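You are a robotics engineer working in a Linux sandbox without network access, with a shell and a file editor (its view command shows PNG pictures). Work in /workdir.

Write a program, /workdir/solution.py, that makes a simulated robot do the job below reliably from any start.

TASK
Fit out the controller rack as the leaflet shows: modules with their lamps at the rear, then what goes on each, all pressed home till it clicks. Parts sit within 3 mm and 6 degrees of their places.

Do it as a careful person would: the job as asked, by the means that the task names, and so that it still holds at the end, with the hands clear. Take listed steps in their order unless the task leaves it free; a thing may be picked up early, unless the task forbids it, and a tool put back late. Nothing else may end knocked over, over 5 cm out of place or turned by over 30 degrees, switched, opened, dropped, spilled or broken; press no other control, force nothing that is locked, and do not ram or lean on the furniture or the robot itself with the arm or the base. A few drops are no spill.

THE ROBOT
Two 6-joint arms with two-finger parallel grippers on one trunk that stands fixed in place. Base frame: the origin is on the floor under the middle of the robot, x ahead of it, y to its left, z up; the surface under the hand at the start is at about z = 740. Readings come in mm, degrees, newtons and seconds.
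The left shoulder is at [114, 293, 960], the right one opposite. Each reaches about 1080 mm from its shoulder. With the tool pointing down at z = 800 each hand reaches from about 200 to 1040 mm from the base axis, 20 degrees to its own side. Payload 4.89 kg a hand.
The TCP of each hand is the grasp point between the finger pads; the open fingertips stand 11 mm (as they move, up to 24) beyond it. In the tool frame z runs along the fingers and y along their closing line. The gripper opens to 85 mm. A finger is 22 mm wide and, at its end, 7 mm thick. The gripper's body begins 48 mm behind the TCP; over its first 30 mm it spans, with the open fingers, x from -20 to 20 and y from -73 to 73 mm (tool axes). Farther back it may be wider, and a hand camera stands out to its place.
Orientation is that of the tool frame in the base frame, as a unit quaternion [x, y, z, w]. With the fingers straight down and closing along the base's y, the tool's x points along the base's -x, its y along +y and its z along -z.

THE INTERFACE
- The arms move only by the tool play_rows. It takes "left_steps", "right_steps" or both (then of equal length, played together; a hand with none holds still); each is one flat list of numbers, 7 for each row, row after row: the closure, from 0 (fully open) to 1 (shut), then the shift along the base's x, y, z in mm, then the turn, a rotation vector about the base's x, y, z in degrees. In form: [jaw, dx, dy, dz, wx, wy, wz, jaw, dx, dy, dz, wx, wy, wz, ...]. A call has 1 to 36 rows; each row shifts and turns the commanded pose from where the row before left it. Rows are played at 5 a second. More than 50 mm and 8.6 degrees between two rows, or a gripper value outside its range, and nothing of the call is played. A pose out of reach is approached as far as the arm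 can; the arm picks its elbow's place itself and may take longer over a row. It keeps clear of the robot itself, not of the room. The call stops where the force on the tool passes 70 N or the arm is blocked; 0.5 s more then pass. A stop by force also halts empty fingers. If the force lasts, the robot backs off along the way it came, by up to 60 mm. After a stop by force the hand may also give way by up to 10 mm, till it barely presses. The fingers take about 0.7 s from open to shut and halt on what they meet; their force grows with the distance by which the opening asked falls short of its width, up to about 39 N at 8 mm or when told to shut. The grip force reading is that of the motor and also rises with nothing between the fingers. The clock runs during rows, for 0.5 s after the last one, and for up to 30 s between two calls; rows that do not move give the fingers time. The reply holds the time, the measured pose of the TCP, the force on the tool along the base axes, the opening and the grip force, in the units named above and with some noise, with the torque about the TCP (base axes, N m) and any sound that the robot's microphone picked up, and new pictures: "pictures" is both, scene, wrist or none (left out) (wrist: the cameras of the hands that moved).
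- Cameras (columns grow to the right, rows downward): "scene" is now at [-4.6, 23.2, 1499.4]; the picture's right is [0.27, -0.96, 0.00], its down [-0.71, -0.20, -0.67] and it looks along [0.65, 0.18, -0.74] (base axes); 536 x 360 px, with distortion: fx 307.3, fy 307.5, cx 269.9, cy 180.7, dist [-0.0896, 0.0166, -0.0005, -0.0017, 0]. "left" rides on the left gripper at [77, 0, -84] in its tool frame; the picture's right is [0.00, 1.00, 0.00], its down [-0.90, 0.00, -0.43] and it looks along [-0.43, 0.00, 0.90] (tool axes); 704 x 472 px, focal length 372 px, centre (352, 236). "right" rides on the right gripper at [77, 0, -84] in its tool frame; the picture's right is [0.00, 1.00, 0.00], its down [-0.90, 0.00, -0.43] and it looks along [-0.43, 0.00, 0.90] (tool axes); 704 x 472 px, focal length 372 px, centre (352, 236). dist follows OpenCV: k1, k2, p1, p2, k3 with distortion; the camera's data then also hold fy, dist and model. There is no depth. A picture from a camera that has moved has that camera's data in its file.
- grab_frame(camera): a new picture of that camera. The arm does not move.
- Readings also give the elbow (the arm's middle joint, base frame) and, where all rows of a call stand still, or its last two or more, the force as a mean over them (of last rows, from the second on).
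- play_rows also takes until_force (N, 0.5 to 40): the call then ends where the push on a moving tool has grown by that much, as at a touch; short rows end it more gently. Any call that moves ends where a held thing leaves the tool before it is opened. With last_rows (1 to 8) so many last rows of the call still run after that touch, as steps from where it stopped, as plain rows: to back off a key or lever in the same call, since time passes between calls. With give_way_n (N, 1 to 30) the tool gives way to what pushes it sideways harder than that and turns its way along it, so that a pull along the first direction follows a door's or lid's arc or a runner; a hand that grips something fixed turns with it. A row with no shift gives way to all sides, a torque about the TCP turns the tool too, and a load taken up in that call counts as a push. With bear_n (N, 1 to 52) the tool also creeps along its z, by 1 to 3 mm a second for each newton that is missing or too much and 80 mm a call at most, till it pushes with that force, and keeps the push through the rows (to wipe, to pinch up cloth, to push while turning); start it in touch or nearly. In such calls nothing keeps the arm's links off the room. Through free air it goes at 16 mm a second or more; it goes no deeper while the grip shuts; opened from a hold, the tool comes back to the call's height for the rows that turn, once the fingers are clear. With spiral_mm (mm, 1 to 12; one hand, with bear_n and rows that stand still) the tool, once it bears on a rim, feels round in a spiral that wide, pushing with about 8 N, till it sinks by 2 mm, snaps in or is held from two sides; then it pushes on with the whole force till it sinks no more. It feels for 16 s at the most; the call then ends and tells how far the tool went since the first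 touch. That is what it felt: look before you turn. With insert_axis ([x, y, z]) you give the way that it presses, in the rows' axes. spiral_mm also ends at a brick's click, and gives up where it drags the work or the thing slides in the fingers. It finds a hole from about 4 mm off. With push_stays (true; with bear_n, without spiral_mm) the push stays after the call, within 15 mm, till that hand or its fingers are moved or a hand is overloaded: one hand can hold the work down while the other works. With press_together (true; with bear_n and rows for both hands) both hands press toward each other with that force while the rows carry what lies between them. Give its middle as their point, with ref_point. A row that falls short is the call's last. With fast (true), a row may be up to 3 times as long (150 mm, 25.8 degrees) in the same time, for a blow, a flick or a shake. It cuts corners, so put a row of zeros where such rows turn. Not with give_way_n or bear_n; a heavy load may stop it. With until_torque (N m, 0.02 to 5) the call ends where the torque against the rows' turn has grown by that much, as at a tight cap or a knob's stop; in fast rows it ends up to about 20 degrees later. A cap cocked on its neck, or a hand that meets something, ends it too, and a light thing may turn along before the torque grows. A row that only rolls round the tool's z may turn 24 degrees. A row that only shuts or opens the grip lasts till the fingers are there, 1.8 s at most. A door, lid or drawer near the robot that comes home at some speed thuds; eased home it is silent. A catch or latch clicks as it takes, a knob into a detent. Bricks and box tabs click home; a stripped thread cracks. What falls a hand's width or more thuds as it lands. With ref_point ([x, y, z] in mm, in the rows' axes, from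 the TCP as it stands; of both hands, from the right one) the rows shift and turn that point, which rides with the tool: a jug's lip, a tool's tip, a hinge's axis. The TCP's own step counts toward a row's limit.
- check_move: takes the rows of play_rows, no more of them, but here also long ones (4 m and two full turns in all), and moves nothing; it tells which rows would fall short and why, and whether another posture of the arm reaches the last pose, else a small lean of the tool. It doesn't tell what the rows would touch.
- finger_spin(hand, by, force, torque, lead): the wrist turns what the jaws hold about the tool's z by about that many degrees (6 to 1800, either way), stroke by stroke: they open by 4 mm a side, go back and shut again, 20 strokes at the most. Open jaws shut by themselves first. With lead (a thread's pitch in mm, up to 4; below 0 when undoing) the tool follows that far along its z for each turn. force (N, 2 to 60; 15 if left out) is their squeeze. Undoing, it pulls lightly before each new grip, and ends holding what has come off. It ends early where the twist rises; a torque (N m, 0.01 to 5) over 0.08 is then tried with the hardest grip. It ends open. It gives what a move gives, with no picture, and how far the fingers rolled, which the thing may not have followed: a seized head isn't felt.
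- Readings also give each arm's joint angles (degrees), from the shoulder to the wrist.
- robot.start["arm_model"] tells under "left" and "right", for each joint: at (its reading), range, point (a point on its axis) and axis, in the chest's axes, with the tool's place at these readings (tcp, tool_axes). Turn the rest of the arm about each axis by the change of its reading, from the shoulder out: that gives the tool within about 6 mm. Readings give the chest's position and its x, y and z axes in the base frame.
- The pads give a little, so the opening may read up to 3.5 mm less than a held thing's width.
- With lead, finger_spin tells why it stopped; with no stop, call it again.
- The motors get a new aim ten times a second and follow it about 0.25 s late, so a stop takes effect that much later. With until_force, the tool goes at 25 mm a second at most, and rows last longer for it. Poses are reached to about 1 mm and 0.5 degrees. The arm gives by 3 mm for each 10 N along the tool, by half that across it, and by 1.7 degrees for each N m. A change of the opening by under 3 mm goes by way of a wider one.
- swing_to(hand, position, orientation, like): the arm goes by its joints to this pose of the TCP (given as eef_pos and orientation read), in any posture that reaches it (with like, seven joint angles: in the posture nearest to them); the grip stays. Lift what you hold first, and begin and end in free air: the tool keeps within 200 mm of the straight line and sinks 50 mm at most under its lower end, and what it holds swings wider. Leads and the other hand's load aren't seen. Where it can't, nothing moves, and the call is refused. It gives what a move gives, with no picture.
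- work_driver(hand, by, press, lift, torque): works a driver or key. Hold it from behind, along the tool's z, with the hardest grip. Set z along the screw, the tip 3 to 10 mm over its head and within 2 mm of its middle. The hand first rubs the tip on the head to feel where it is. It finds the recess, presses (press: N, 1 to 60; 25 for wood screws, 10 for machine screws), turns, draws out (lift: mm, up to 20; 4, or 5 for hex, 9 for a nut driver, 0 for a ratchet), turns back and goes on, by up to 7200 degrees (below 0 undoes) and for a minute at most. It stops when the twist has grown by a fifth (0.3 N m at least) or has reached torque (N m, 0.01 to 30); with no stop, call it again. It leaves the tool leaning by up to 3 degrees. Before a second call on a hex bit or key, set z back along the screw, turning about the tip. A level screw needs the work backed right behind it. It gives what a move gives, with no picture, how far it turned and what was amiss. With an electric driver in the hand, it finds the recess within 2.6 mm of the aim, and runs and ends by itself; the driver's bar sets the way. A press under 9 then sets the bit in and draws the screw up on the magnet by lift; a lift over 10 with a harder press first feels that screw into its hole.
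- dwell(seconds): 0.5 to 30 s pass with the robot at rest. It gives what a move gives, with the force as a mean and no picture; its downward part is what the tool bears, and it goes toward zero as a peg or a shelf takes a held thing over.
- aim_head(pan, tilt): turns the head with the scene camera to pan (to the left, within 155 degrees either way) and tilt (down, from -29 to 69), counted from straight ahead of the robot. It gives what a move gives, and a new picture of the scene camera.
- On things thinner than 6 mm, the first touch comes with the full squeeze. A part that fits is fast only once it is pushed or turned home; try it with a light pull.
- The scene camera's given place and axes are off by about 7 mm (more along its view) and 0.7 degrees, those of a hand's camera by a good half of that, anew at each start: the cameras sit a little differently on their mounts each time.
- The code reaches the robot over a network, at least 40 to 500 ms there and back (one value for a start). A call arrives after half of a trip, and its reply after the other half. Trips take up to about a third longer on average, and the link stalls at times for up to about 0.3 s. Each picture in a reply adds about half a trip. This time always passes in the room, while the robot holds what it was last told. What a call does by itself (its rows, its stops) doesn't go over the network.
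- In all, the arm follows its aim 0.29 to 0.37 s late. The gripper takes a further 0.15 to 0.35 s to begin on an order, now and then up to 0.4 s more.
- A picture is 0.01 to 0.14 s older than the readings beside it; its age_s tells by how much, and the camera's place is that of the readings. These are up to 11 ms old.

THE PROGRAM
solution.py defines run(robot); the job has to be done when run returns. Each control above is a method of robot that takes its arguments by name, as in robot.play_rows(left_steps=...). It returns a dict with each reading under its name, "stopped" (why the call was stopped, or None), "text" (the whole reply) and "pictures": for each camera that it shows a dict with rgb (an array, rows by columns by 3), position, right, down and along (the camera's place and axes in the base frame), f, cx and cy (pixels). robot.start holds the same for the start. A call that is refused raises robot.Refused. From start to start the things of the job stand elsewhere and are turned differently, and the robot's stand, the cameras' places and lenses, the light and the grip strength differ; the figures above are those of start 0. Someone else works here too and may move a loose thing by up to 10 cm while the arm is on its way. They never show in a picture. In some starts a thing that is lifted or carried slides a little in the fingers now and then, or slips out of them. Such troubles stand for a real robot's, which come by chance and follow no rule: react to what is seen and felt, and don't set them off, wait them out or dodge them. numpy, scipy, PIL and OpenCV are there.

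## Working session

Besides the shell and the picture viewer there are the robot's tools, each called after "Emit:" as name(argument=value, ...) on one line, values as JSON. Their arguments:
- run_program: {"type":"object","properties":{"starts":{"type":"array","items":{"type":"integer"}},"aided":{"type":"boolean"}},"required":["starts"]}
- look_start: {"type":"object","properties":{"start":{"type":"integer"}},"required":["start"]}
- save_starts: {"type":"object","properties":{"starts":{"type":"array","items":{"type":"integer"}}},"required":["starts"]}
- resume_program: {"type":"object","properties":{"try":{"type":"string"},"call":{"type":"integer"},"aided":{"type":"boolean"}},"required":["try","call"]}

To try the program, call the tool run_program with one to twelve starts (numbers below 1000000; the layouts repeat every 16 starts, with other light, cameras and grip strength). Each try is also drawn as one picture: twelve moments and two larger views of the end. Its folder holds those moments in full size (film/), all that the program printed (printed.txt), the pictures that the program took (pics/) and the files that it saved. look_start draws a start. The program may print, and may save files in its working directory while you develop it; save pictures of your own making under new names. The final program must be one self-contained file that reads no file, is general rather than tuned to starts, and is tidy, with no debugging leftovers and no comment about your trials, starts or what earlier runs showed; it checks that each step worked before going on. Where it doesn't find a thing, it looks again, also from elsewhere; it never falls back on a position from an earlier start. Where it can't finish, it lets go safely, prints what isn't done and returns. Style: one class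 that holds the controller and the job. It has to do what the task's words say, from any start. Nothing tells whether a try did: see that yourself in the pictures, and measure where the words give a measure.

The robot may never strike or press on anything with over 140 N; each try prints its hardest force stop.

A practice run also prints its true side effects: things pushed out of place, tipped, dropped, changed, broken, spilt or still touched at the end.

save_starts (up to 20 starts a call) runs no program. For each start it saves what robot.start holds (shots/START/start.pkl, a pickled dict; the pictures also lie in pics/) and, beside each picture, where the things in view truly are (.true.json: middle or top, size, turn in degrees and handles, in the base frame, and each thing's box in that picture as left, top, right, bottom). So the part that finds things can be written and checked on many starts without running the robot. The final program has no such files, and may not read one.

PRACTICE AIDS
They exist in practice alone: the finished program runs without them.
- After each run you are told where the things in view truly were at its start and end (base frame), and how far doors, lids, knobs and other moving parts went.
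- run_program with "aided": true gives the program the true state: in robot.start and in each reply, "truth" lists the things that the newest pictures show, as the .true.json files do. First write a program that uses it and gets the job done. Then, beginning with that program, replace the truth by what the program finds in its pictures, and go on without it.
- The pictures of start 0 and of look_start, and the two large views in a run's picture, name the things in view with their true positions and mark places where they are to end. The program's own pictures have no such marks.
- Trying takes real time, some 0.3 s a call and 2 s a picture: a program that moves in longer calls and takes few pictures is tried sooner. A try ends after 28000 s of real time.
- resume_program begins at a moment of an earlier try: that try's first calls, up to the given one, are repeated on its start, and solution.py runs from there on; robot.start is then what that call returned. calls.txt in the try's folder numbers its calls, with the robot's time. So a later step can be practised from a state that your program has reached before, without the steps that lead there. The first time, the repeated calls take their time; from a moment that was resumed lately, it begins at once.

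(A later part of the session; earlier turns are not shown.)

View /workdir/w/a.png

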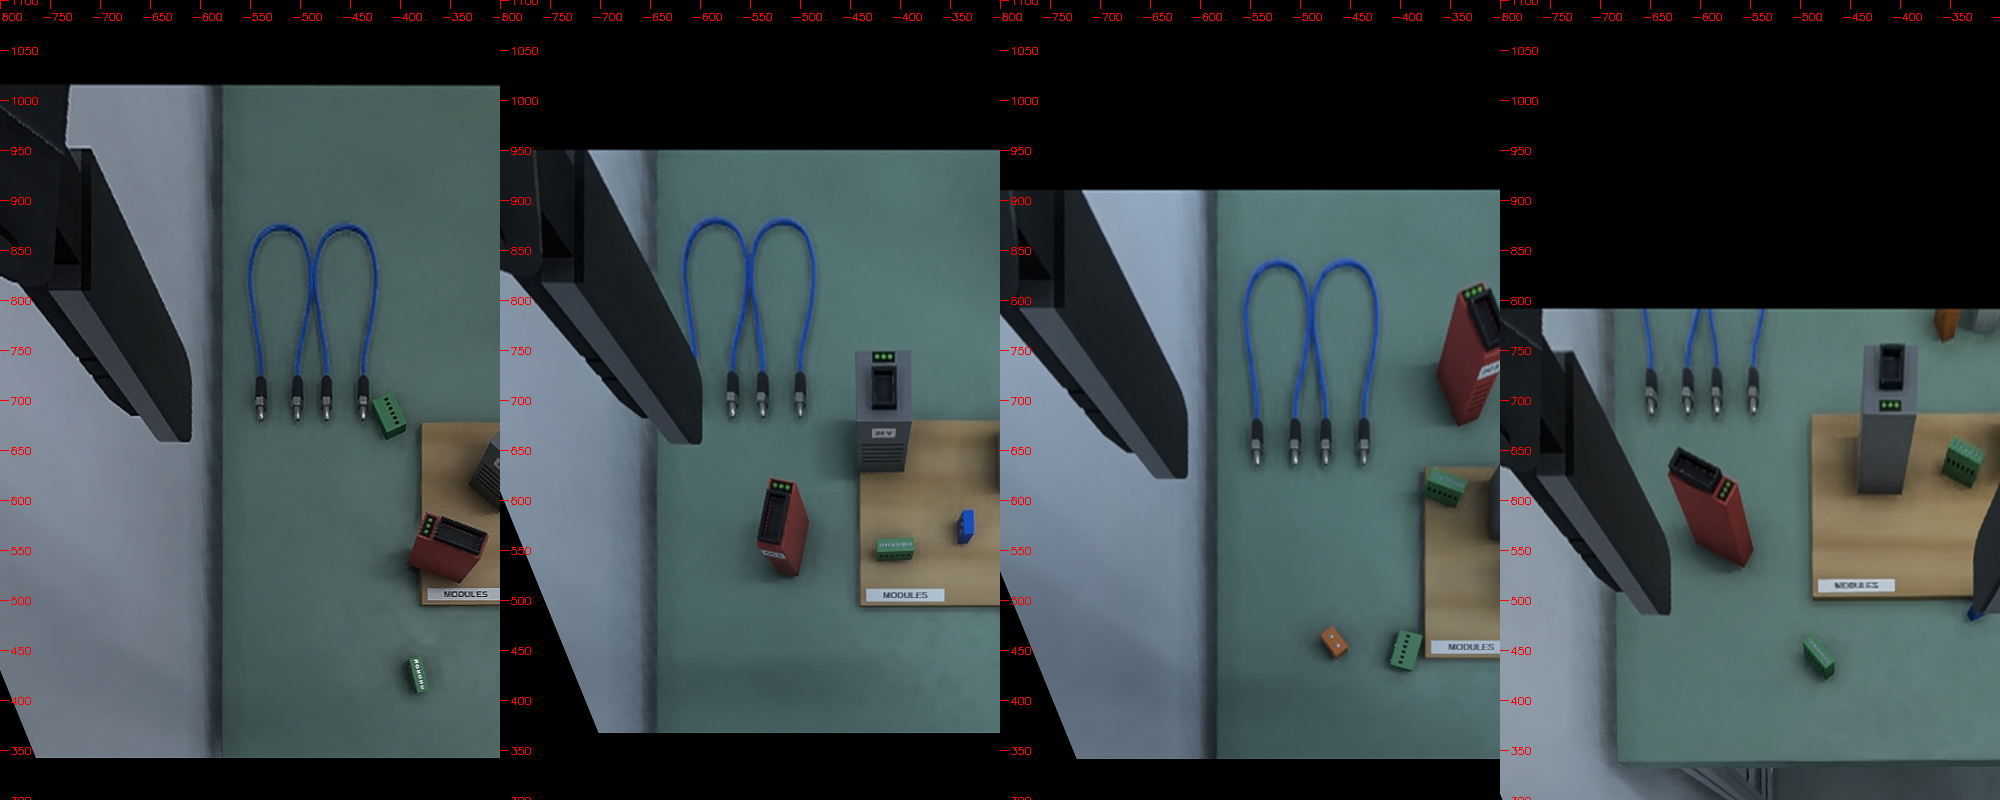

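```bash
cd /workdir; df -h . | tail -1; mkdir -p src; cat > src/10_head.py <<'E'
"""Fits out the controller rack as its leaflet shows.

Lengths are in mm, angles in degrees, forces in N. A pose is a 4 x 4 matrix, in the base frame unless said otherwise.
A part's frame has x across its width, y toward its rear and z up, with the origin in the middle of its body.
"""
from itertools import permutations, product
from types import SimpleNamespace as Record

import cv2
import numpy as np
from scipy.optimize import least_squares
from scipy.spatial.transform import Rotation

X, Y, Z = np.eye(3)
DOWN = np.diag([-1.0, 1.0, -1.0])
SIDE = {"left": 1, "right": -1}

# The arm and its gripper.
UPPER_ARM, FOREARM, WRIST_OFFSET, WRIST_LINK, WRIST_TO_TCP = 425, 392, 134, 100, 242
FULL_OPENING = 85
CAMERA_PLACE = np.array([77.0, 0.0, -84.5])
CAMERA_AXES = np.array([[0, -0.9025, -0.4307], [1, 0, 0], [0, -0.4307, 0.9025]])
E
cat > src/20_geo.py <<'E'


def turn(axis, degrees):
    """Rotation matrices about an axis, for one angle or many."""
    return Rotation.from_rotvec(np.multiply.outer(degrees, axis), degrees=True).as_matrix()


def pose(place=(0, 0, 0), axes=np.eye(3)):
    place, axes = np.asarray(place, float), np.asarray(axes, float)
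    result = np.zeros(np.broadcast_shapes(place.shape[:-1], axes.shape[:-2]) + (4, 4))
    result[..., :3, :3], result[..., :3, 3], result[..., 3, 3] = axes, place, 1
    return result


def inverse(poses):
    axes = np.swapaxes(poses[..., :3, :3], -1, -2)
    return pose(-(axes @ poses[..., :3, 3:])[..., 0], axes)


def apply(poses, points):
    """Points (n, 3) of the posed frame or frames, in the outer frame."""
    return np.asarray(points, float) @ np.swapaxes(poses[..., :3, :3], -1, -2) + poses[..., None, :3, 3]


def nudged(start, change):
    """The pose shifted by change[:3] and turned about its own origin by the rotation vector change[3:]."""
    change = np.asarray(change, float)
    spin = Rotation.from_rotvec(change[..., 3:].reshape(-1, 3), degrees=True).as_matrix()
    return pose(start[..., :3, 3] + change[..., :3], spin.reshape(change.shape[:-1] + (3, 3)) @ start[..., :3, :3])


def difference(start, end):
    """The change that nudges start into end."""
    spin = Rotation.from_matrix(end[..., :3, :3] @ np.swapaxes(start[..., :3, :3], -1, -2))
    return np.concatenate([end[..., :3, 3] - start[..., :3, 3], spin.as_rotvec(degrees=True)], -1)


def length(vectors):
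    return np.linalg.norm(vectors, axis=-1)


def unit(vectors):
    return vectors / np.maximum(length(vectors), 1e-9)[..., None]


def angle_to(vectors, direction):
    return np.degrees(np.arccos(np.clip(vectors @ direction, -1, 1)))


def wrapped(degrees):
    return (degrees + 180) % 360 - 180


def block(low, high, frame=np.eye(4)):
    """A box as (pose, half sizes), from two opposite corners in the given frame."""
    low, high = np.asarray(low, float), np.asarray(high, float)
    return frame @ pose((low + high) / 2), np.abs(high - low) / 2


def stacked(boxes):
    return np.array([box[0] for box in boxes]), np.array([box[1] for box in boxes])


def point_gaps(points, boxes):
    """Signed distances from points (..., 3) to each of m boxes, as (..., m)."""
    frames, halves = stacked(boxes)
    local = np.einsum("...mi,mij->...mj", points[..., None, :] - frames[:, :3, 3], frames[:, :3, :3])
    out = np.abs(local) - halves
    return length(np.maximum(out, 0)) + np.minimum(out.max(-1), 0)


def pair_gaps(first, first_half, second, second_half):
    """The widest gap along any separating axis, for n pairs of boxes; below zero where they overlap."""
    relative = inverse(first) @ second
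    axes, offset = relative[:, :3, :3], relative[:, :3, 3]
    own, other = np.broadcast_to(np.eye(3), axes.shape), np.swapaxes(axes, 1, 2)
    crossed = np.cross(own[:, :, None], other[:, None]).reshape(-1, 9, 3)
    tests = np.concatenate([own, other, np.where(length(crossed)[..., None] > 1e-3, unit(crossed), X)], 1)
    reach = np.abs(tests) @ first_half[..., None] + np.abs(tests @ axes) @ second_half[..., None]
    return (np.abs(tests @ offset[..., None]) - reach)[..., 0].max(1)


def box_gaps(frames, riders, boxes, enough=15.0):
    """For each frame, the least gap (up to enough) between the boxes that ride on it and the standing boxes."""
    gaps = np.full(len(frames), enough)
    if not len(frames) or not boxes:
        return gaps
    places, halves = stacked(boxes)
    for rider, half in riders:
        posed = frames @ rider
        which, box = np.nonzero(point_gaps(posed[:, :3, 3], boxes) < length(half) + enough)
        if len(which):
            np.minimum.at(gaps, which, pair_gaps(posed[which], np.tile(half, (len(which), 1)), places[box], halves[box]))
    return gaps


def hidden(eye, points, boxes):
    """Which of the points lie behind one of the boxes, seen from eye."""
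    if not boxes:
        return np.zeros(len(points), bool)
    frames, halves = stacked(boxes)
    into = inverse(frames)
    start = apply(into, [eye])
    ray = apply(into, points) - start
    ray = np.where(np.abs(ray) < 1e-9, 1e-9, ray)
    one, two = (-halves[:, None] - start) / ray, (halves[:, None] - start) / ray
    enter, leave = np.minimum(one, two).max(-1), np.maximum(one, two).min(-1)
    return ((enter < leave) & (leave > 0) & (enter < 1)).any(0)


def tip_reach(opening):
    """How far the fingertips stand beyond the TCP; they swing on 57.5 mm links."""
    return np.sqrt(57.5 ** 2 - (opening / 2 - 5.5) ** 2) - 33


def finger_boxes(opening):
    tip, inner = tip_reach(opening), opening / 2
    return [block((-half, side * near, top), (half, side * far, bottom)) for side in (-1, 1)
            for half, near, far, top, bottom in [(11, inner, inner + 7, tip - 38, tip),
                                                 (9, inner + 7, inner + 13.5, tip - 38, tip - 6),
                                                 (18, inner, inner + 21, tip - 50, tip - 35),
                                                 (15, inner + 15, inner + 32, tip - 62, tip - 42),
                                                 (20, inner * 0.55, inner + 15, -60, tip - 50)]]


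def gripper_boxes(opening):
    """The gripper with its camera, in the tool frame; all but the fingers with a margin."""
    body = [block((-22, -43, -102), (22, 43, -47)), block((-17, -74, -98), (17, 74, -52)),
            block((-41, -41, -165), (41, 41, -97)), block((-59, -21, -123), (-28, 21, -77)),
            block((36, -9, -128), (70, 9, -100)), block((59, -18, -119), (103, 18, -78))]
    return finger_boxes(opening) + body


def lean_and_yaw(axes):
    """Splits tool axes into a lean from straight down (a rotation vector) and a yaw."""
    lean = unit(np.cross(-Z, axes[:, 2])) * angle_to(axes[:, 2], -Z)
    flat = Rotation.from_rotvec(lean, degrees=True).as_matrix().T @ axes @ DOWN
    return lean, np.degrees(np.arctan2(flat[1, 0], flat[0, 0]))


def tool_axes(lean, yaw):
    return Rotation.from_rotvec(lean, degrees=True).as_matrix() @ turn(Z, yaw) @ DOWN
E
cat > src/40_motion.py <<'E'

    # ------------------------------------------------------------------ the arms

    def tool(self, hand):
        return pose(self.reply[f"{hand}_eef_pos"], Rotation.from_quat(self.reply[f"{hand}_orientation"]).as_matrix())

    def width(self, hand):
        return float(np.clip(self.reply[f"{hand}_grip_width"], 0, FULL_OPENING))

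    def posture(self, hand, tools):
        """Solves the arm for tool poses: whether it reaches them, its azimuth and roll, and balls that cover it."""
        side, base = SIDE[hand], self.bases[hand]
        along = tools[:, :3, 2]
        wrist = tools[:, :3, 3] - WRIST_TO_TCP * along
        radius = np.maximum(length((wrist - base)[:, :2]), WRIST_OFFSET)
        azimuth = np.arctan2(*(wrist - base)[:, 1::-1].T) + side * np.arcsin(WRIST_OFFSET / radius)
        ahead = np.stack([np.cos(azimuth), np.sin(azimuth), 0 * azimuth], 1)
        across = np.cross(Z, ahead)
        link = np.cross(along, across)
        bend, link = length(link), unit(link)
        middle = wrist - WRIST_LINK * link
        end = middle + side * (WRIST_OFFSET - 7) * across
        out, up = ((end - base) * ahead).sum(1), (end - base)[:, 2]
        span = np.hypot(out, up)
        rise = np.arctan2(up, out) + np.arccos(
            np.clip((UPPER_ARM ** 2 + span ** 2 - FOREARM ** 2) / (2 * UPPER_ARM * span), -1, 1))
        elbow = base + UPPER_ARM * (np.cos(rise)[:, None] * ahead + np.sin(rise)[:, None] * Z)
        nose = -tools[:, :3, 0]
        roll = np.degrees(np.arctan2(-(np.cross(link, nose) * along).sum(1), (link * nose).sum(1)))
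        balls = [(wrist + 60 * along, 42), (wrist + 20 * along, 42), (wrist - 20 * along, 43), (wrist - 50 * link, 42),
                 (middle - 12 * link, 43), ((middle + end) / 2, 42), (end + side * 13 * across, 42),
                 (elbow, 62), (elbow - side * 130 * across, 62)]
        balls += [(end + (elbow - end) * share, 45) for share in (0.15, 0.3, 0.5, 0.75)]
        reaches = (radius > 200) & (span > 260) & (span < 803) & (out > 60) & (bend > 0.4) & (np.abs(roll) < 171)
        return Record(reaches=reaches, azimuth=np.degrees(azimuth), roll=roll, span=span,
                      centres=np.stack([ball[0] for ball in balls], 1), radii=np.array([ball[1] for ball in balls]))

    def arm_gaps(self, hand, tools, boxes):
        """The arm's room from the boxes, beyond a margin; far below zero where it doesn't reach."""
        arm = self.posture(hand, tools)
        gaps = (point_gaps(arm.centres, boxes).min(2) - arm.radii).min(1) - 10
        return np.where(arm.reaches, gaps, -1000)

    def gaps(self, hand, tools, riders, boxes):
        """The least room that the arm and what rides on the tool have at each of the tool poses."""
        gaps = self.arm_gaps(hand, tools, boxes)
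        worth = gaps > -100
        gaps[worth] = np.minimum(gaps[worth], box_gaps(tools[worth], riders, boxes))
        return gaps

    def glide(self, hand, start, end, step=42.0, spin=7.8):
        """Poses from start (left out) to end, turning the way that the wrist's range allows."""
        arm = self.posture(hand, np.array([start, end]))
        (lean0, yaw0), (lean1, yaw1) = lean_and_yaw(start[:3, :3]), lean_and_yaw(end[:3, :3])
        near = arm.azimuth + arm.roll
        yaw0, yaw1 = near + wrapped(np.array([yaw0, yaw1]) - near)
        if length(difference(start, end)[3:]) < 6:
            yaw1 = yaw0 + wrapped(yaw1 - yaw0)
        swing = np.hypot(length(lean1 - lean0), yaw1 - yaw0) + 0.3 * min(length(lean1 - lean0), abs(yaw1 - yaw0))
        count = int(max(length(end[:3, 3] - start[:3, 3]) / step, swing / spin)) + 1
        share = np.arange(1, count + 1) / count
        return pose(start[:3, 3] + np.outer(share, end[:3, 3] - start[:3, 3]),
                    tool_axes(lean0 + np.outer(share, lean1 - lean0), yaw0 + share * (yaw1 - yaw0)))

    def route(self, hand, start, goal, riders, boxes):
        """The corners of a free way from start to goal, as low as may be; None if there is none."""
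        ends = self.gaps(hand, np.array([start, goal]), riders, boxes)
        if ends[1] < -100:
            return None

        def free(corners):
            path = np.concatenate([self.glide(hand, a, b, 14.0, 6.0) for a, b in zip([start] + corners, corners)])
            away = length(path[:, None, :3, 3] - np.array([start[:3, 3], goal[:3, 3]]))
            away += length(path[:, None, :3, :3] - np.array([start[:3, :3], goal[:3, :3]])).sum(-1) * 30
            needed = np.minimum(ends - 1.5 + np.maximum(away - 45, 0) / 4, 9).min(1)
            if np.abs(np.diff(self.posture(hand, np.concatenate([[start], path])).roll)).max() > 90:
                return False
            return (self.gaps(hand, path, riders, boxes) >= needed).all()

        def at_height(tool, height):
            return pose([*tool[:2, 3], max(tool[2, 3], height)], tool[:3, :3])

        if free([goal]):
            return [goal]
        low = min(start[2, 3], goal[2, 3])
        heights = [low + rise for rise in (25, 50, 80, 110, 150, 200, 270)]
        for height in heights:
            corners = [at_height(start, height), at_height(goal, height), goal]
            if free(corners):
                return corners
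        middle = (start[:3, 3] + goal[:3, 3]) / 2
        for height, (back, aside) in product(heights[2:], [(0, 0), (90, 0), (90, 100), (180, 60), (0, 120)]):
            via = np.array([middle[0] - back, middle[1] - aside * np.sign(middle[1] - 50), max(height, self.level + 150)])
            upright = [tool_axes(np.zeros(3), lean_and_yaw(tool[:3, :3])[1]) for tool in (start, goal)]
            for axes in ([start[:3, :3], goal[:3, :3]], upright):
                corners = [at_height(start, height), *pose(via, axes), at_height(goal, height), goal]
                if free(corners):
                    return corners
        return None

    def play(self, hand, changes, **options):
        """Plays rows of shifts and turns with the fingers as last told; False if the call was stopped."""
        rows = [[self.closure[hand], *change] for change in np.asarray(changes, float).tolist()]
        for first in range(0, len(rows), 36):
            self.reply = self.robot.play_rows(**{f"{hand}_steps": sum(rows[first:first + 36], [])}, **options)
            self.heard += " ".join(line for line in self.reply["text"].splitlines() if line.startswith("heard"))
            if self.reply["stopped"]:
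                return False
        return True

    def move(self, hand, corners, step=42.0, **options):
        """Moves straight from corner to corner; False if stopped or left short."""
        at, changes = self.tool(hand), []
        for corner in corners:
            if length(difference(at, corner)) < 0.05:
                continue
            path = np.concatenate([[at], self.glide(hand, at, corner, step)])
            changes += [*difference(path[:-1], path[1:]), np.zeros(6)]
            at = corner
        if changes and not self.play(hand, changes, **options):
            return False
        return length(difference(self.tool(hand), at)) < 8

    def set_fingers(self, hand, opening):
        self.closure[hand] = float(np.clip(1 - opening / FULL_OPENING, 0, 1))
        return self.play(hand, np.zeros((3, 6)))

    def travel(self, hand, goal, load=(), boxes=None):
        """Takes a free way to the goal, with the load's boxes riding on the tool; False if it didn't get there."""
        riders = gripper_boxes(self.width(hand)) + list(load)
        corners = self.route(hand, self.tool(hand), goal, riders, self.obstacles() if boxes is None else boxes)
        return corners is not None and self.move(hand, corners)

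    def parking(self, hand):
        return pose(self.bases[hand] + ([270, -110, 170] if hand == "left" else [330, -30, 140]), DOWN)

    def use(self, hand):
        """Makes room for this hand by parking the other."""
        other = "left" if hand == "right" else "right"
        if length(self.tool(other)[:3, 3] - self.parking(other)[:3, 3]) > 30:
            self.travel(other, self.parking(other))
        self.hand = hand
E
cat > w/collect.py <<'E'


class Job:
    def __init__(self, robot):
        self.robot, self.reply = robot, robot.start
        self.bases = {h: np.add(robot.start["chest position"], robot.start["arm_model"][h]["point"][0]) for h in SIDE}
        self.closure = dict.fromkeys(SIDE, 0.0)
        self.heard = ""; self.level = 740
        self.truth = {}
    def obstacles(self): return self.boxes
#MOTION

import pickle, time
def run(robot):
    j=Job(robot); log=[]
    known={}
    def note(r):
        for t in r['truth']: known[(t['name'],tuple(t['centre']))]=t
    note(robot.start)
    def get(n): return [t for t in known.values() if t['name']==n]
    def snap(h,tag):
        r=robot.grab_frame(camera=h); note(r)
        p=r['pictures'][h]
        log.append(dict(tag=tag,h=h,pic={k:v for k,v in p.items() if k!='rgb'},sum=int(p['rgb'].sum()),tool=j.tool(h),w=j.width(h),truth=r['truth'],taken=r['taken']))
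    j.move('left',[pose([420,300,1060],DOWN)])
    j.move('right',[pose([540,-100,1060],DOWN)]); snap('right','first')
    rx,ry,_=get('controller rack')[0]['centre']
    lf=get('controller leaflet'); lx,ly,lyaw=(*lf[0]['centre'][:2],lf[0]['yaw']) if lf else (rx+240,ry+110,-90)
    F=pose([lx,ly,740],turn(Z,lyaw))
    j.boxes=[block((0,-900,640),(1500,900,740)),block((-500,ry+720,0),(1500,ry+900,2000)),
             block((-215,-4,0),(215,8,310),F@pose([0,-96,0],turn(X,-30))),block((rx-260,ry+120,740),(rx+300,ry+700,820)),block((rx-65,ry-135,740),(rx+65,ry+135,775))]
    def view(h,t,d,yaw,tilt,tag):
        for dd,dt in [(0,0),(0,-10),(25,-10),(0,-20),(40,0),(40,-25),(60,10)]:
            R=turn(Z,yaw)@turn(Y,tilt+dt)@DOWN
            T=pose(np.array(t)-(d+dd)*R@CAMERA_AXES[:,2]-R@CAMERA_PLACE,R)
            if j.gaps(h,T[None],gripper_boxes(85),j.boxes)[0]>5:
                if j.travel(h,T): snap(h,tag); return True
                print('travel failed',h,tag,j.reply['stopped'],np.round(difference(j.tool(h),T),1))
        print('no view',h,tag,t,yaw,tilt)
    t0=time.time()
    for h in ['right','left']:
        j.use(h)
        for yaw,tilt,d in [(0,20,230),(60,0,250),(-60,0,250),(0,-20,250)]:
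            view(h,[rx+10,ry,764],d,yaw,tilt,'rack')
    for dx,dy,yaw,tilt in [(-120,150,0,15),(40,150,0,10),(150,230,-30,5),(200,450,10,5),(40,370,0,25),(30,560,40,5),(-130,540,40,15),(-130,340,0,25)]:
        view('left',[rx+dx,ry+dy,740],330,yaw,tilt,'survey')
    print('time',time.time()-t0)
    for t in get('memory cartridge'):
        for yaw,tilt in [(t['yaw']+90,-15),(t['yaw']-90,-15),(0,15)]:
            view('left',t['centre'],200,wrapped(yaw),tilt,'cart')
    pickle.dump(dict(log=log,truth=list(known.values())),open('log.pkl','wb'))
E
python3 - <<'E'
import os; os.chdir('/workdir')
r=lambda f:open(f).read()
open('solution.py','w').write(r('src/10_head.py')+r('src/20_geo.py')+r('w/collect.py').replace('#MOTION\n',r('src/40_motion.py')))
E
python3 -c "import solution"
```

```text
/dev/vda        252G  1.6G   80G   2% /
```

Emit:
run_program(starts=[7,1,2,13], aided=true)

```text
start 7: the program ran to its end; ended at 69 s after 43 calls; force stops 0; side effects: none; picture: runs/007_start7/film.png
truly, at the start (base frame, mm): power module middle [842.0, 270.0, 774.0], turned -179.0 degrees; processor module middle [589.0, 117.0, 782.0], turned 12.0 degrees; input module middle [760.0, 160.0, 751.0], turned 150.0 degrees; output module middle [690.0, 325.0, 782.0], turned 71.0 degrees; analogue module middle [683.0, 54.0, 782.0], turned -90.0 degrees; counter module middle [683.0, 240.0, 782.0], turned -90.0 degrees; power connector middle [536.0, -59.0, 751.0], turned 84.0 degrees; memory cartridge middle [740.0, 357.0, 745.0], turned -122.0 degrees; terminal block middle [674.0, 153.0, 759.0], turned -139.0 degrees; terminal block middle [444.0, 57.0, 751.0], turned -54.0 degrees; terminal block middle [516.0, 281.0, 751.0], turned -137.0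 degrees; terminal block middle [546.0, 180.0, 759.0], turned -134.0 degrees; controller rack middle [645.0, -135.0, 756.0], turned -90.0 degrees; module board middle [635.0, 210.0, 744.0], turned -90.0 degrees; controller leaflet middle [880.0, -12.0, 873.0], turned -95.0 degrees; hose plug middle [748.0, 442.0, 746.0], turned 90.0 degrees
truly, at the end (base frame, mm): power module middle [842.0, 270.0, 774.0], turned -179.0 degrees; processor module middle [589.0, 117.0, 782.0], turned 12.0 degrees; input module middle [760.0, 160.0, 751.0], turned 150.0 degrees; output module middle [690.0, 325.0, 782.0], turned 71.0 degrees; analogue module middle [683.0, 54.0, 782.0], turned -90.0 degrees; counter module middle [683.0, 240.0, 782.0], turned -90.0 degrees; power connector middle [536.0, -59.0, 751.0], turned 84.0 degrees; memory cartridge middle [740.0, 357.0, 745.0], turned -122.0 degrees; terminal block middle [674.0, 153.0, 759.0], turned -139.0 degrees; terminal block middle [444.0, 57.0, 751.0], turned -54.0 degrees; terminal block middle [516.0, 281.0, 751.0], turned -137.0 degrees; terminal block middle [546.0, 180.0, 759.0], turned -134.0 degrees; hose plug middle [748.0, 442.0, 746.0], turned 90.0 degrees; hose plug middle [748.0, 478.0, 746.0], turned -90.0 degrees; air hose middle [851.0, 460.0, 743.0]; hose plug middle [748.0, 507.0, 746.0], turned 90.0 degrees
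time 60.067065477371216

start 1: the program ran to its end; ended at 79 s after 43 calls; force stops 0; side effects: none; picture: runs/007_start1/film.png
truly, at the start (base frame, mm): power module middle [783.0, 353.0, 782.0], turned -90.0 degrees; processor module middle [800.0, 145.0, 782.0], turned 40.0 degrees; input module middle [771.0, 247.0, 782.0], turned 149.0 degrees; output module middle [783.0, 416.0, 782.0], turned -90.0 degrees; analogue module middle [771.0, 54.0, 768.0], turned 84.0 degrees; counter module middle [559.0, 259.0, 774.0], turned -50.0 degrees; power connector middle [703.0, 466.0, 751.0], turned 90.0 degrees; memory cartridge middle [659.0, 358.0, 759.0], turned -122.0 degrees; terminal block middle [730.0, 406.0, 759.0], turned 25.0 degrees; terminal block middle [588.0, 148.0, 751.0], turned -179.0 degrees; terminal block middle [652.0, 499.0, 751.0], turned 168.0 degrees; terminal block middle [626.0, 72.0, 746.0], turned -34.0 degrees; controller rack middle [745.0, -85.0, 756.0], turned -90.0 degrees; module board middle [735.0, 260.0, 744.0], turned -90.0 degrees
truly, at the end (base frame, mm): power module middle [783.0, 353.0, 782.0], turned -90.0 degrees; processor module middle [800.0, 145.0, 782.0], turned 40.0 degrees; input module middle [771.0, 247.0, 782.0], turned 149.0 degrees; output module middle [783.0, 416.0, 782.0], turned -90.0 degrees; analogue module middle [771.0, 54.0, 768.0], turned 84.0 degrees; counter module middle [559.0, 259.0, 774.0], turned -50.0 degrees; power connector middle [703.0, 466.0, 751.0], turned 90.0 degrees; memory cartridge middle [659.0, 358.0, 759.0], turned -122.0 degrees; terminal block middle [730.0, 406.0, 759.0], turned 25.0 degrees; terminal block middle [588.0, 148.0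, 751.0], turned -179.0 degrees; terminal block middle [652.0, 499.0, 751.0], turned 168.0 degrees; terminal block middle [626.0, 72.0, 746.0], turned -34.0 degrees; module board middle [735.0, 260.0, 744.0], turned -90.0 degrees; controller leaflet middle [997.0, 103.0, 873.0], turned -84.0 degrees
time 62.974656105041504

start 2: the program ran to its end; ended at 75 s after 43 calls; force stops 0; side effects: none; picture: runs/007_start2/film.png
truly, at the start (base frame, mm): power module middle [866.0, 359.0, 774.0], turned 146.0 degrees; processor module middle [733.0, 121.0, 782.0], turned -90.0 degrees; input module middle [774.0, 195.0, 782.0], turned -105.0 degrees; output module middle [660.0, 447.0, 751.0], turned 96.0 degrees; analogue module middle [733.0, 54.0, 782.0], turned -90.0 degrees; counter module middle [916.0, 271.0, 774.0], turned 107.0 degrees; power connector middle [656.0, 513.0, 751.0], turned -127.0 degrees; terminal block middle [556.0, -7.0, 751.0], turned -100.0 degrees; terminal block middle [521.0, 287.0, 751.0], turned -40.0 degrees; terminal block middle [577.0, 162.0, 751.0], turned 24.0 degrees; terminal block middle [622.0, 186.0, 759.0], turned 85.0 degrees; controller rack middle [695.0, -135.0, 756.0], turned -90.0 degrees; module board middle [685.0, 210.0, 744.0], turned -90.0 degrees; controller leaflet middle [944.0, -13.0, 873.0], turned -91.0 degrees
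truly, at the end (base frame, mm): processor module middle [733.0, 121.0, 782.0], turned -90.0 degrees; input module middle [774.0, 195.0, 782.0], turned -105.0 degrees; analogue module middle [733.0, 54.0, 782.0], turned -90.0 degrees; counter module middle [916.0, 271.0, 774.0], turned 107.0 degrees; power connector middle [656.0, 513.0, 751.0], turned -127.0 degrees; memory cartridge middle [782.0, 58.0, 751.0], turned -89.0 degrees; terminal block middle [556.0, -7.0, 751.0], turned -100.0 degrees; terminal block middle [521.0, 287.0, 751.0], turned -40.0 degrees; terminal block middle [577.0, 162.0, 751.0], turned 24.0 degrees; terminal block middle [622.0, 186.0, 759.0], turned 85.0 degrees; controller leaflet middle [944.0, -13.0, 873.0], turned -91.0 degrees; module board middle [685.0, 210.0, 744.0], turned -90.0 degrees; controller rack middle [695.0, -135.0, 756.0], turned -90.0 degrees; hose plug middle [1022.0, -293.0, 746.0], turned 0.0 degrees
time 61.617037773132324

start 13: the program ran to its end; ended at 65 s after 43 calls; force stops 0; side effects: none; picture: runs/007_start13/film.png
truly, at the start (base frame, mm): power module middle [622.0, 417.0, 782.0], turned 88.0 degrees; processor module middle [633.0, 221.0, 782.0], turned -90.0 degrees; input module middle [633.0, 288.0, 782.0], turned -90.0 degrees; output module middle [552.0, 573.0, 774.0], turned 151.0 degrees; analogue module middle [666.0, 148.0, 782.0], turned -99.0 degrees; counter module middle [792.0, 312.0, 774.0], turned 91.0 degrees; power connector middle [768.0, 351.0, 751.0], turned -69.0 degrees; memory cartridge middle [483.0, 318.0, 751.0], turned -64.0 degrees; terminal block middle [497.0, 84.0, 751.0], turned -28.0 degrees; terminal block middle [433.0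, 478.0, 751.0], turned 131.0 degrees; terminal block middle [430.0, 224.0, 751.0], turned -127.0 degrees; terminal block middle [612.0, 340.0, 759.0], turned -29.0 degrees; controller rack middle [595.0, -35.0, 756.0], turned -90.0 degrees; controller leaflet middle [837.0, 64.0, 873.0], turned -88.0 degrees; module board middle [585.0, 310.0, 744.0], turned -90.0 degrees
truly, at the end (base frame, mm): power module middle [622.0, 417.0, 782.0], turned 88.0 degrees; processor module middle [633.0, 221.0, 782.0], turned -90.0 degrees; input module middle [633.0, 288.0, 782.0], turned -90.0 degrees; output module middle [552.0, 573.0, 774.0], turned 151.0 degrees; analogue module middle [666.0, 148.0, 782.0], turned -99.0 degrees; counter module middle [792.0, 312.0, 774.0], turned 91.0 degrees; memory cartridge middle [483.0, 318.0, 751.0], turned -64.0 degrees; terminal block middle [497.0, 84.0, 751.0], turned -28.0 degrees; terminal block middle [433.0, 478.0, 751.0], turned 131.0 degrees; terminal block middle [430.0, 224.0, 751.0], turned -127.0 degrees; terminal block middle [612.0, 340.0, 759.0], turned -29.0 degrees; module board middle [585.0, 310.0, 744.0], turned -90.0 degrees; controller rack middle [595.0, -35.0, 756.0], turned -90.0 degrees; controller leaflet middle [837.0, 64.0, 873.0], turned -88.0 degrees
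time 56.250587701797485
```

```bash
cd /workdir; ls runs; ls runs/*start7/pics | head -60 | tr '\n' ' '
```

```text
002_start0
003_start0
004_start0
005_start0
006_start0
007_start1
007_start13
007_start2
007_start7
000_left.json 000_left.png 000_right.json 000_right.png 000_scene.json 000_scene.png 003_right.json 003_right.png 007_right.json 007_right.png 010_right.json 010_right.png 012_right.json 012_right.png 015_right.json 015_right.png 019_left.json 019_left.png 021_left.json 021_left.png 024_left.json 024_left.png 026_left.json 026_left.png 029_left.json 029_left.png 031_left.json 031_left.png 033_left.json 033_left.png 036_left.json 036_left.png 038_left.json 038_left.png 040_left.json 040_left.png 043_left.json 043_left.png 045_left.json 045_left.png 048_left.json 048_left.png 051_left.json 051_left.png 054_left.json 054_left.png 
```

```bash
cd /workdir; ls; ls src w runs; cat src/10_head.py; cat src/20_geo.py
```

```text
pics
runs
shots
solution.py
src
start0
w
runs:
002_start0
003_start0
004_start0
005_start0
006_start0
007_start1
007_start13
007_start2
007_start7

src:
10_head.py
20_geo.py
40_motion.py

w:
a.png
b.png
ba.py
base.py
c.png
collect.py
d.png
geo.py
ik.py
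left.png
m1.py
m2.py
m3.py
mont.py
right.png
t0.png
t13.png
t3.png
t5.png
"""Fits out the controller rack as its leaflet shows.

Lengths are in mm, angles in degrees, forces in N. A pose is a 4 x 4 matrix, in the base frame unless said otherwise.
A part's frame has x across its width, y toward its rear and z up, with the origin in the middle of its body.
"""
from itertools import permutations, product
from types import SimpleNamespace as Record

import cv2
import numpy as np
from scipy.optimize import least_squares
from scipy.spatial.transform import Rotation

X, Y, Z = np.eye(3)
DOWN = np.diag([-1.0, 1.0, -1.0])
SIDE = {"left": 1, "right": -1}

# The arm and its gripper.
UPPER_ARM, FOREARM, WRIST_OFFSET, WRIST_LINK, WRIST_TO_TCP = 425, 392, 134, 100, 242
FULL_OPENING = 85
CAMERA_PLACE = np.array([77.0, 0.0, -84.5])
CAMERA_AXES = np.array([[0, -0.9025, -0.4307], [1, 0, 0], [0, -0.4307, 0.9025]])


def turn(axis, degrees):
    """Rotation matrices about an axis, for one angle or many."""
    return Rotation.from_rotvec(np.multiply.outer(degrees, axis), degrees=True).as_matrix()


def pose(place=(0, 0, 0), axes=np.eye(3)):
    place, axes = np.asarray(place, float), np.asarray(axes, float)
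    result = np.zeros(np.broadcast_shapes(place.shape[:-1], axes.shape[:-2]) + (4, 4))
    result[..., :3, :3], result[..., :3, 3], result[..., 3, 3] = axes, place, 1
    return result


def inverse(poses):
    axes = np.swapaxes(poses[..., :3, :3], -1, -2)
    return pose(-(axes @ poses[..., :3, 3:])[..., 0], axes)


def apply(poses, points):
    """Points (n, 3) of the posed frame or frames, in the outer frame."""
    return np.asarray(points, float) @ np.swapaxes(poses[..., :3, :3], -1, -2) + poses[..., None, :3, 3]


def nudged(start, change):
    """The pose shifted by change[:3] and turned about its own origin by the rotation vector change[3:]."""
    change = np.asarray(change, float)
    spin = Rotation.from_rotvec(change[..., 3:].reshape(-1, 3), degrees=True).as_matrix()
    return pose(start[..., :3, 3] + change[..., :3], spin.reshape(change.shape[:-1] + (3, 3)) @ start[..., :3, :3])


def difference(start, end):
    """The change that nudges start into end."""
    spin = Rotation.from_matrix(end[..., :3, :3] @ np.swapaxes(start[..., :3, :3], -1, -2))
    return np.concatenate([end[..., :3, 3] - start[..., :3, 3], spin.as_rotvec(degrees=True)], -1)


def length(vectors):
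    return np.linalg.norm(vectors, axis=-1)


def unit(vectors):
    return vectors / np.maximum(length(vectors), 1e-9)[..., None]


def angle_to(vectors, direction):
    return np.degrees(np.arccos(np.clip(vectors @ direction, -1, 1)))


def wrapped(degrees):
    return (degrees + 180) % 360 - 180


def block(low, high, frame=np.eye(4)):
    """A box as (pose, half sizes), from two opposite corners in the given frame."""
    low, high = np.asarray(low, float), np.asarray(high, float)
    return frame @ pose((low + high) / 2), np.abs(high - low) / 2


def stacked(boxes):
    return np.array([box[0] for box in boxes]), np.array([box[1] for box in boxes])


def point_gaps(points, boxes):
    """Signed distances from points (..., 3) to each of m boxes, as (..., m)."""
    frames, halves = stacked(boxes)
    local = np.einsum("...mi,mij->...mj", points[..., None, :] - frames[:, :3, 3], frames[:, :3, :3])
    out = np.abs(local) - halves
    return length(np.maximum(out, 0)) + np.minimum(out.max(-1), 0)


def pair_gaps(first, first_half, second, second_half):
    """The widest gap along any separating axis, for n pairs of boxes; below zero where they overlap."""
    relative = inverse(first) @ second
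    axes, offset = relative[:, :3, :3], relative[:, :3, 3]
    own, other = np.broadcast_to(np.eye(3), axes.shape), np.swapaxes(axes, 1, 2)
    crossed = np.cross(own[:, :, None], other[:, None]).reshape(-1, 9, 3)
    tests = np.concatenate([own, other, np.where(length(crossed)[..., None] > 1e-3, unit(crossed), X)], 1)
    reach = np.abs(tests) @ first_half[..., None] + np.abs(tests @ axes) @ second_half[..., None]
    return (np.abs(tests @ offset[..., None]) - reach)[..., 0].max(1)


def box_gaps(frames, riders, boxes, enough=15.0):
    """For each frame, the least gap (up to enough) between the boxes that ride on it and the standing boxes."""
    gaps = np.full(len(frames), enough)
    if not len(frames) or not boxes:
        return gaps
    places, halves = stacked(boxes)
    for rider, half in riders:
        posed = frames @ rider
        which, box = np.nonzero(point_gaps(posed[:, :3, 3], boxes) < length(half) + enough)
        if len(which):
            np.minimum.at(gaps, which, pair_gaps(posed[which], np.tile(half, (len(which), 1)), places[box], halves[box]))
    return gaps


def hidden(eye, points, boxes):
    """Which of the points lie behind one of the boxes, seen from eye."""
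    if not boxes:
        return np.zeros(len(points), bool)
    frames, halves = stacked(boxes)
    into = inverse(frames)
    start = apply(into, [eye])
    ray = apply(into, points) - start
    ray = np.where(np.abs(ray) < 1e-9, 1e-9, ray)
    one, two = (-halves[:, None] - start) / ray, (halves[:, None] - start) / ray
    enter, leave = np.minimum(one, two).max(-1), np.maximum(one, two).min(-1)
    return ((enter < leave) & (leave > 0) & (enter < 1)).any(0)


def tip_reach(opening):
    """How far the fingertips stand beyond the TCP; they swing on 57.5 mm links."""
    return np.sqrt(57.5 ** 2 - (opening / 2 - 5.5) ** 2) - 33


def finger_boxes(opening):
    tip, inner = tip_reach(opening), opening / 2
    return [block((-half, side * near, top), (half, side * far, bottom)) for side in (-1, 1)
            for half, near, far, top, bottom in [(11, inner, inner + 7, tip - 38, tip),
                                                 (9, inner + 7, inner + 13.5, tip - 38, tip - 6),
                                                 (18, inner, inner + 21, tip - 50, tip - 35),
                                                 (15, inner + 15, inner + 32, tip - 62, tip - 42),
                                                 (20, inner * 0.55, inner + 15, -60, tip - 50)]]


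def gripper_boxes(opening):
    """The gripper with its camera, in the tool frame; all but the fingers with a margin."""
    body = [block((-22, -43, -102), (22, 43, -47)), block((-17, -74, -98), (17, 74, -52)),
            block((-41, -41, -165), (41, 41, -97)), block((-59, -21, -123), (-28, 21, -77)),
            block((36, -9, -128), (70, 9, -100)), block((59, -18, -119), (103, 18, -78))]
    return finger_boxes(opening) + body


def lean_and_yaw(axes):
    """Splits tool axes into a lean from straight down (a rotation vector) and a yaw."""
    lean = unit(np.cross(-Z, axes[:, 2])) * angle_to(axes[:, 2], -Z)
    flat = Rotation.from_rotvec(lean, degrees=True).as_matrix().T @ axes @ DOWN
    return lean, np.degrees(np.arctan2(flat[1, 0], flat[0, 0]))


def tool_axes(lean, yaw):
    return Rotation.from_rotvec(lean, degrees=True).as_matrix() @ turn(Z, yaw) @ DOWN
```

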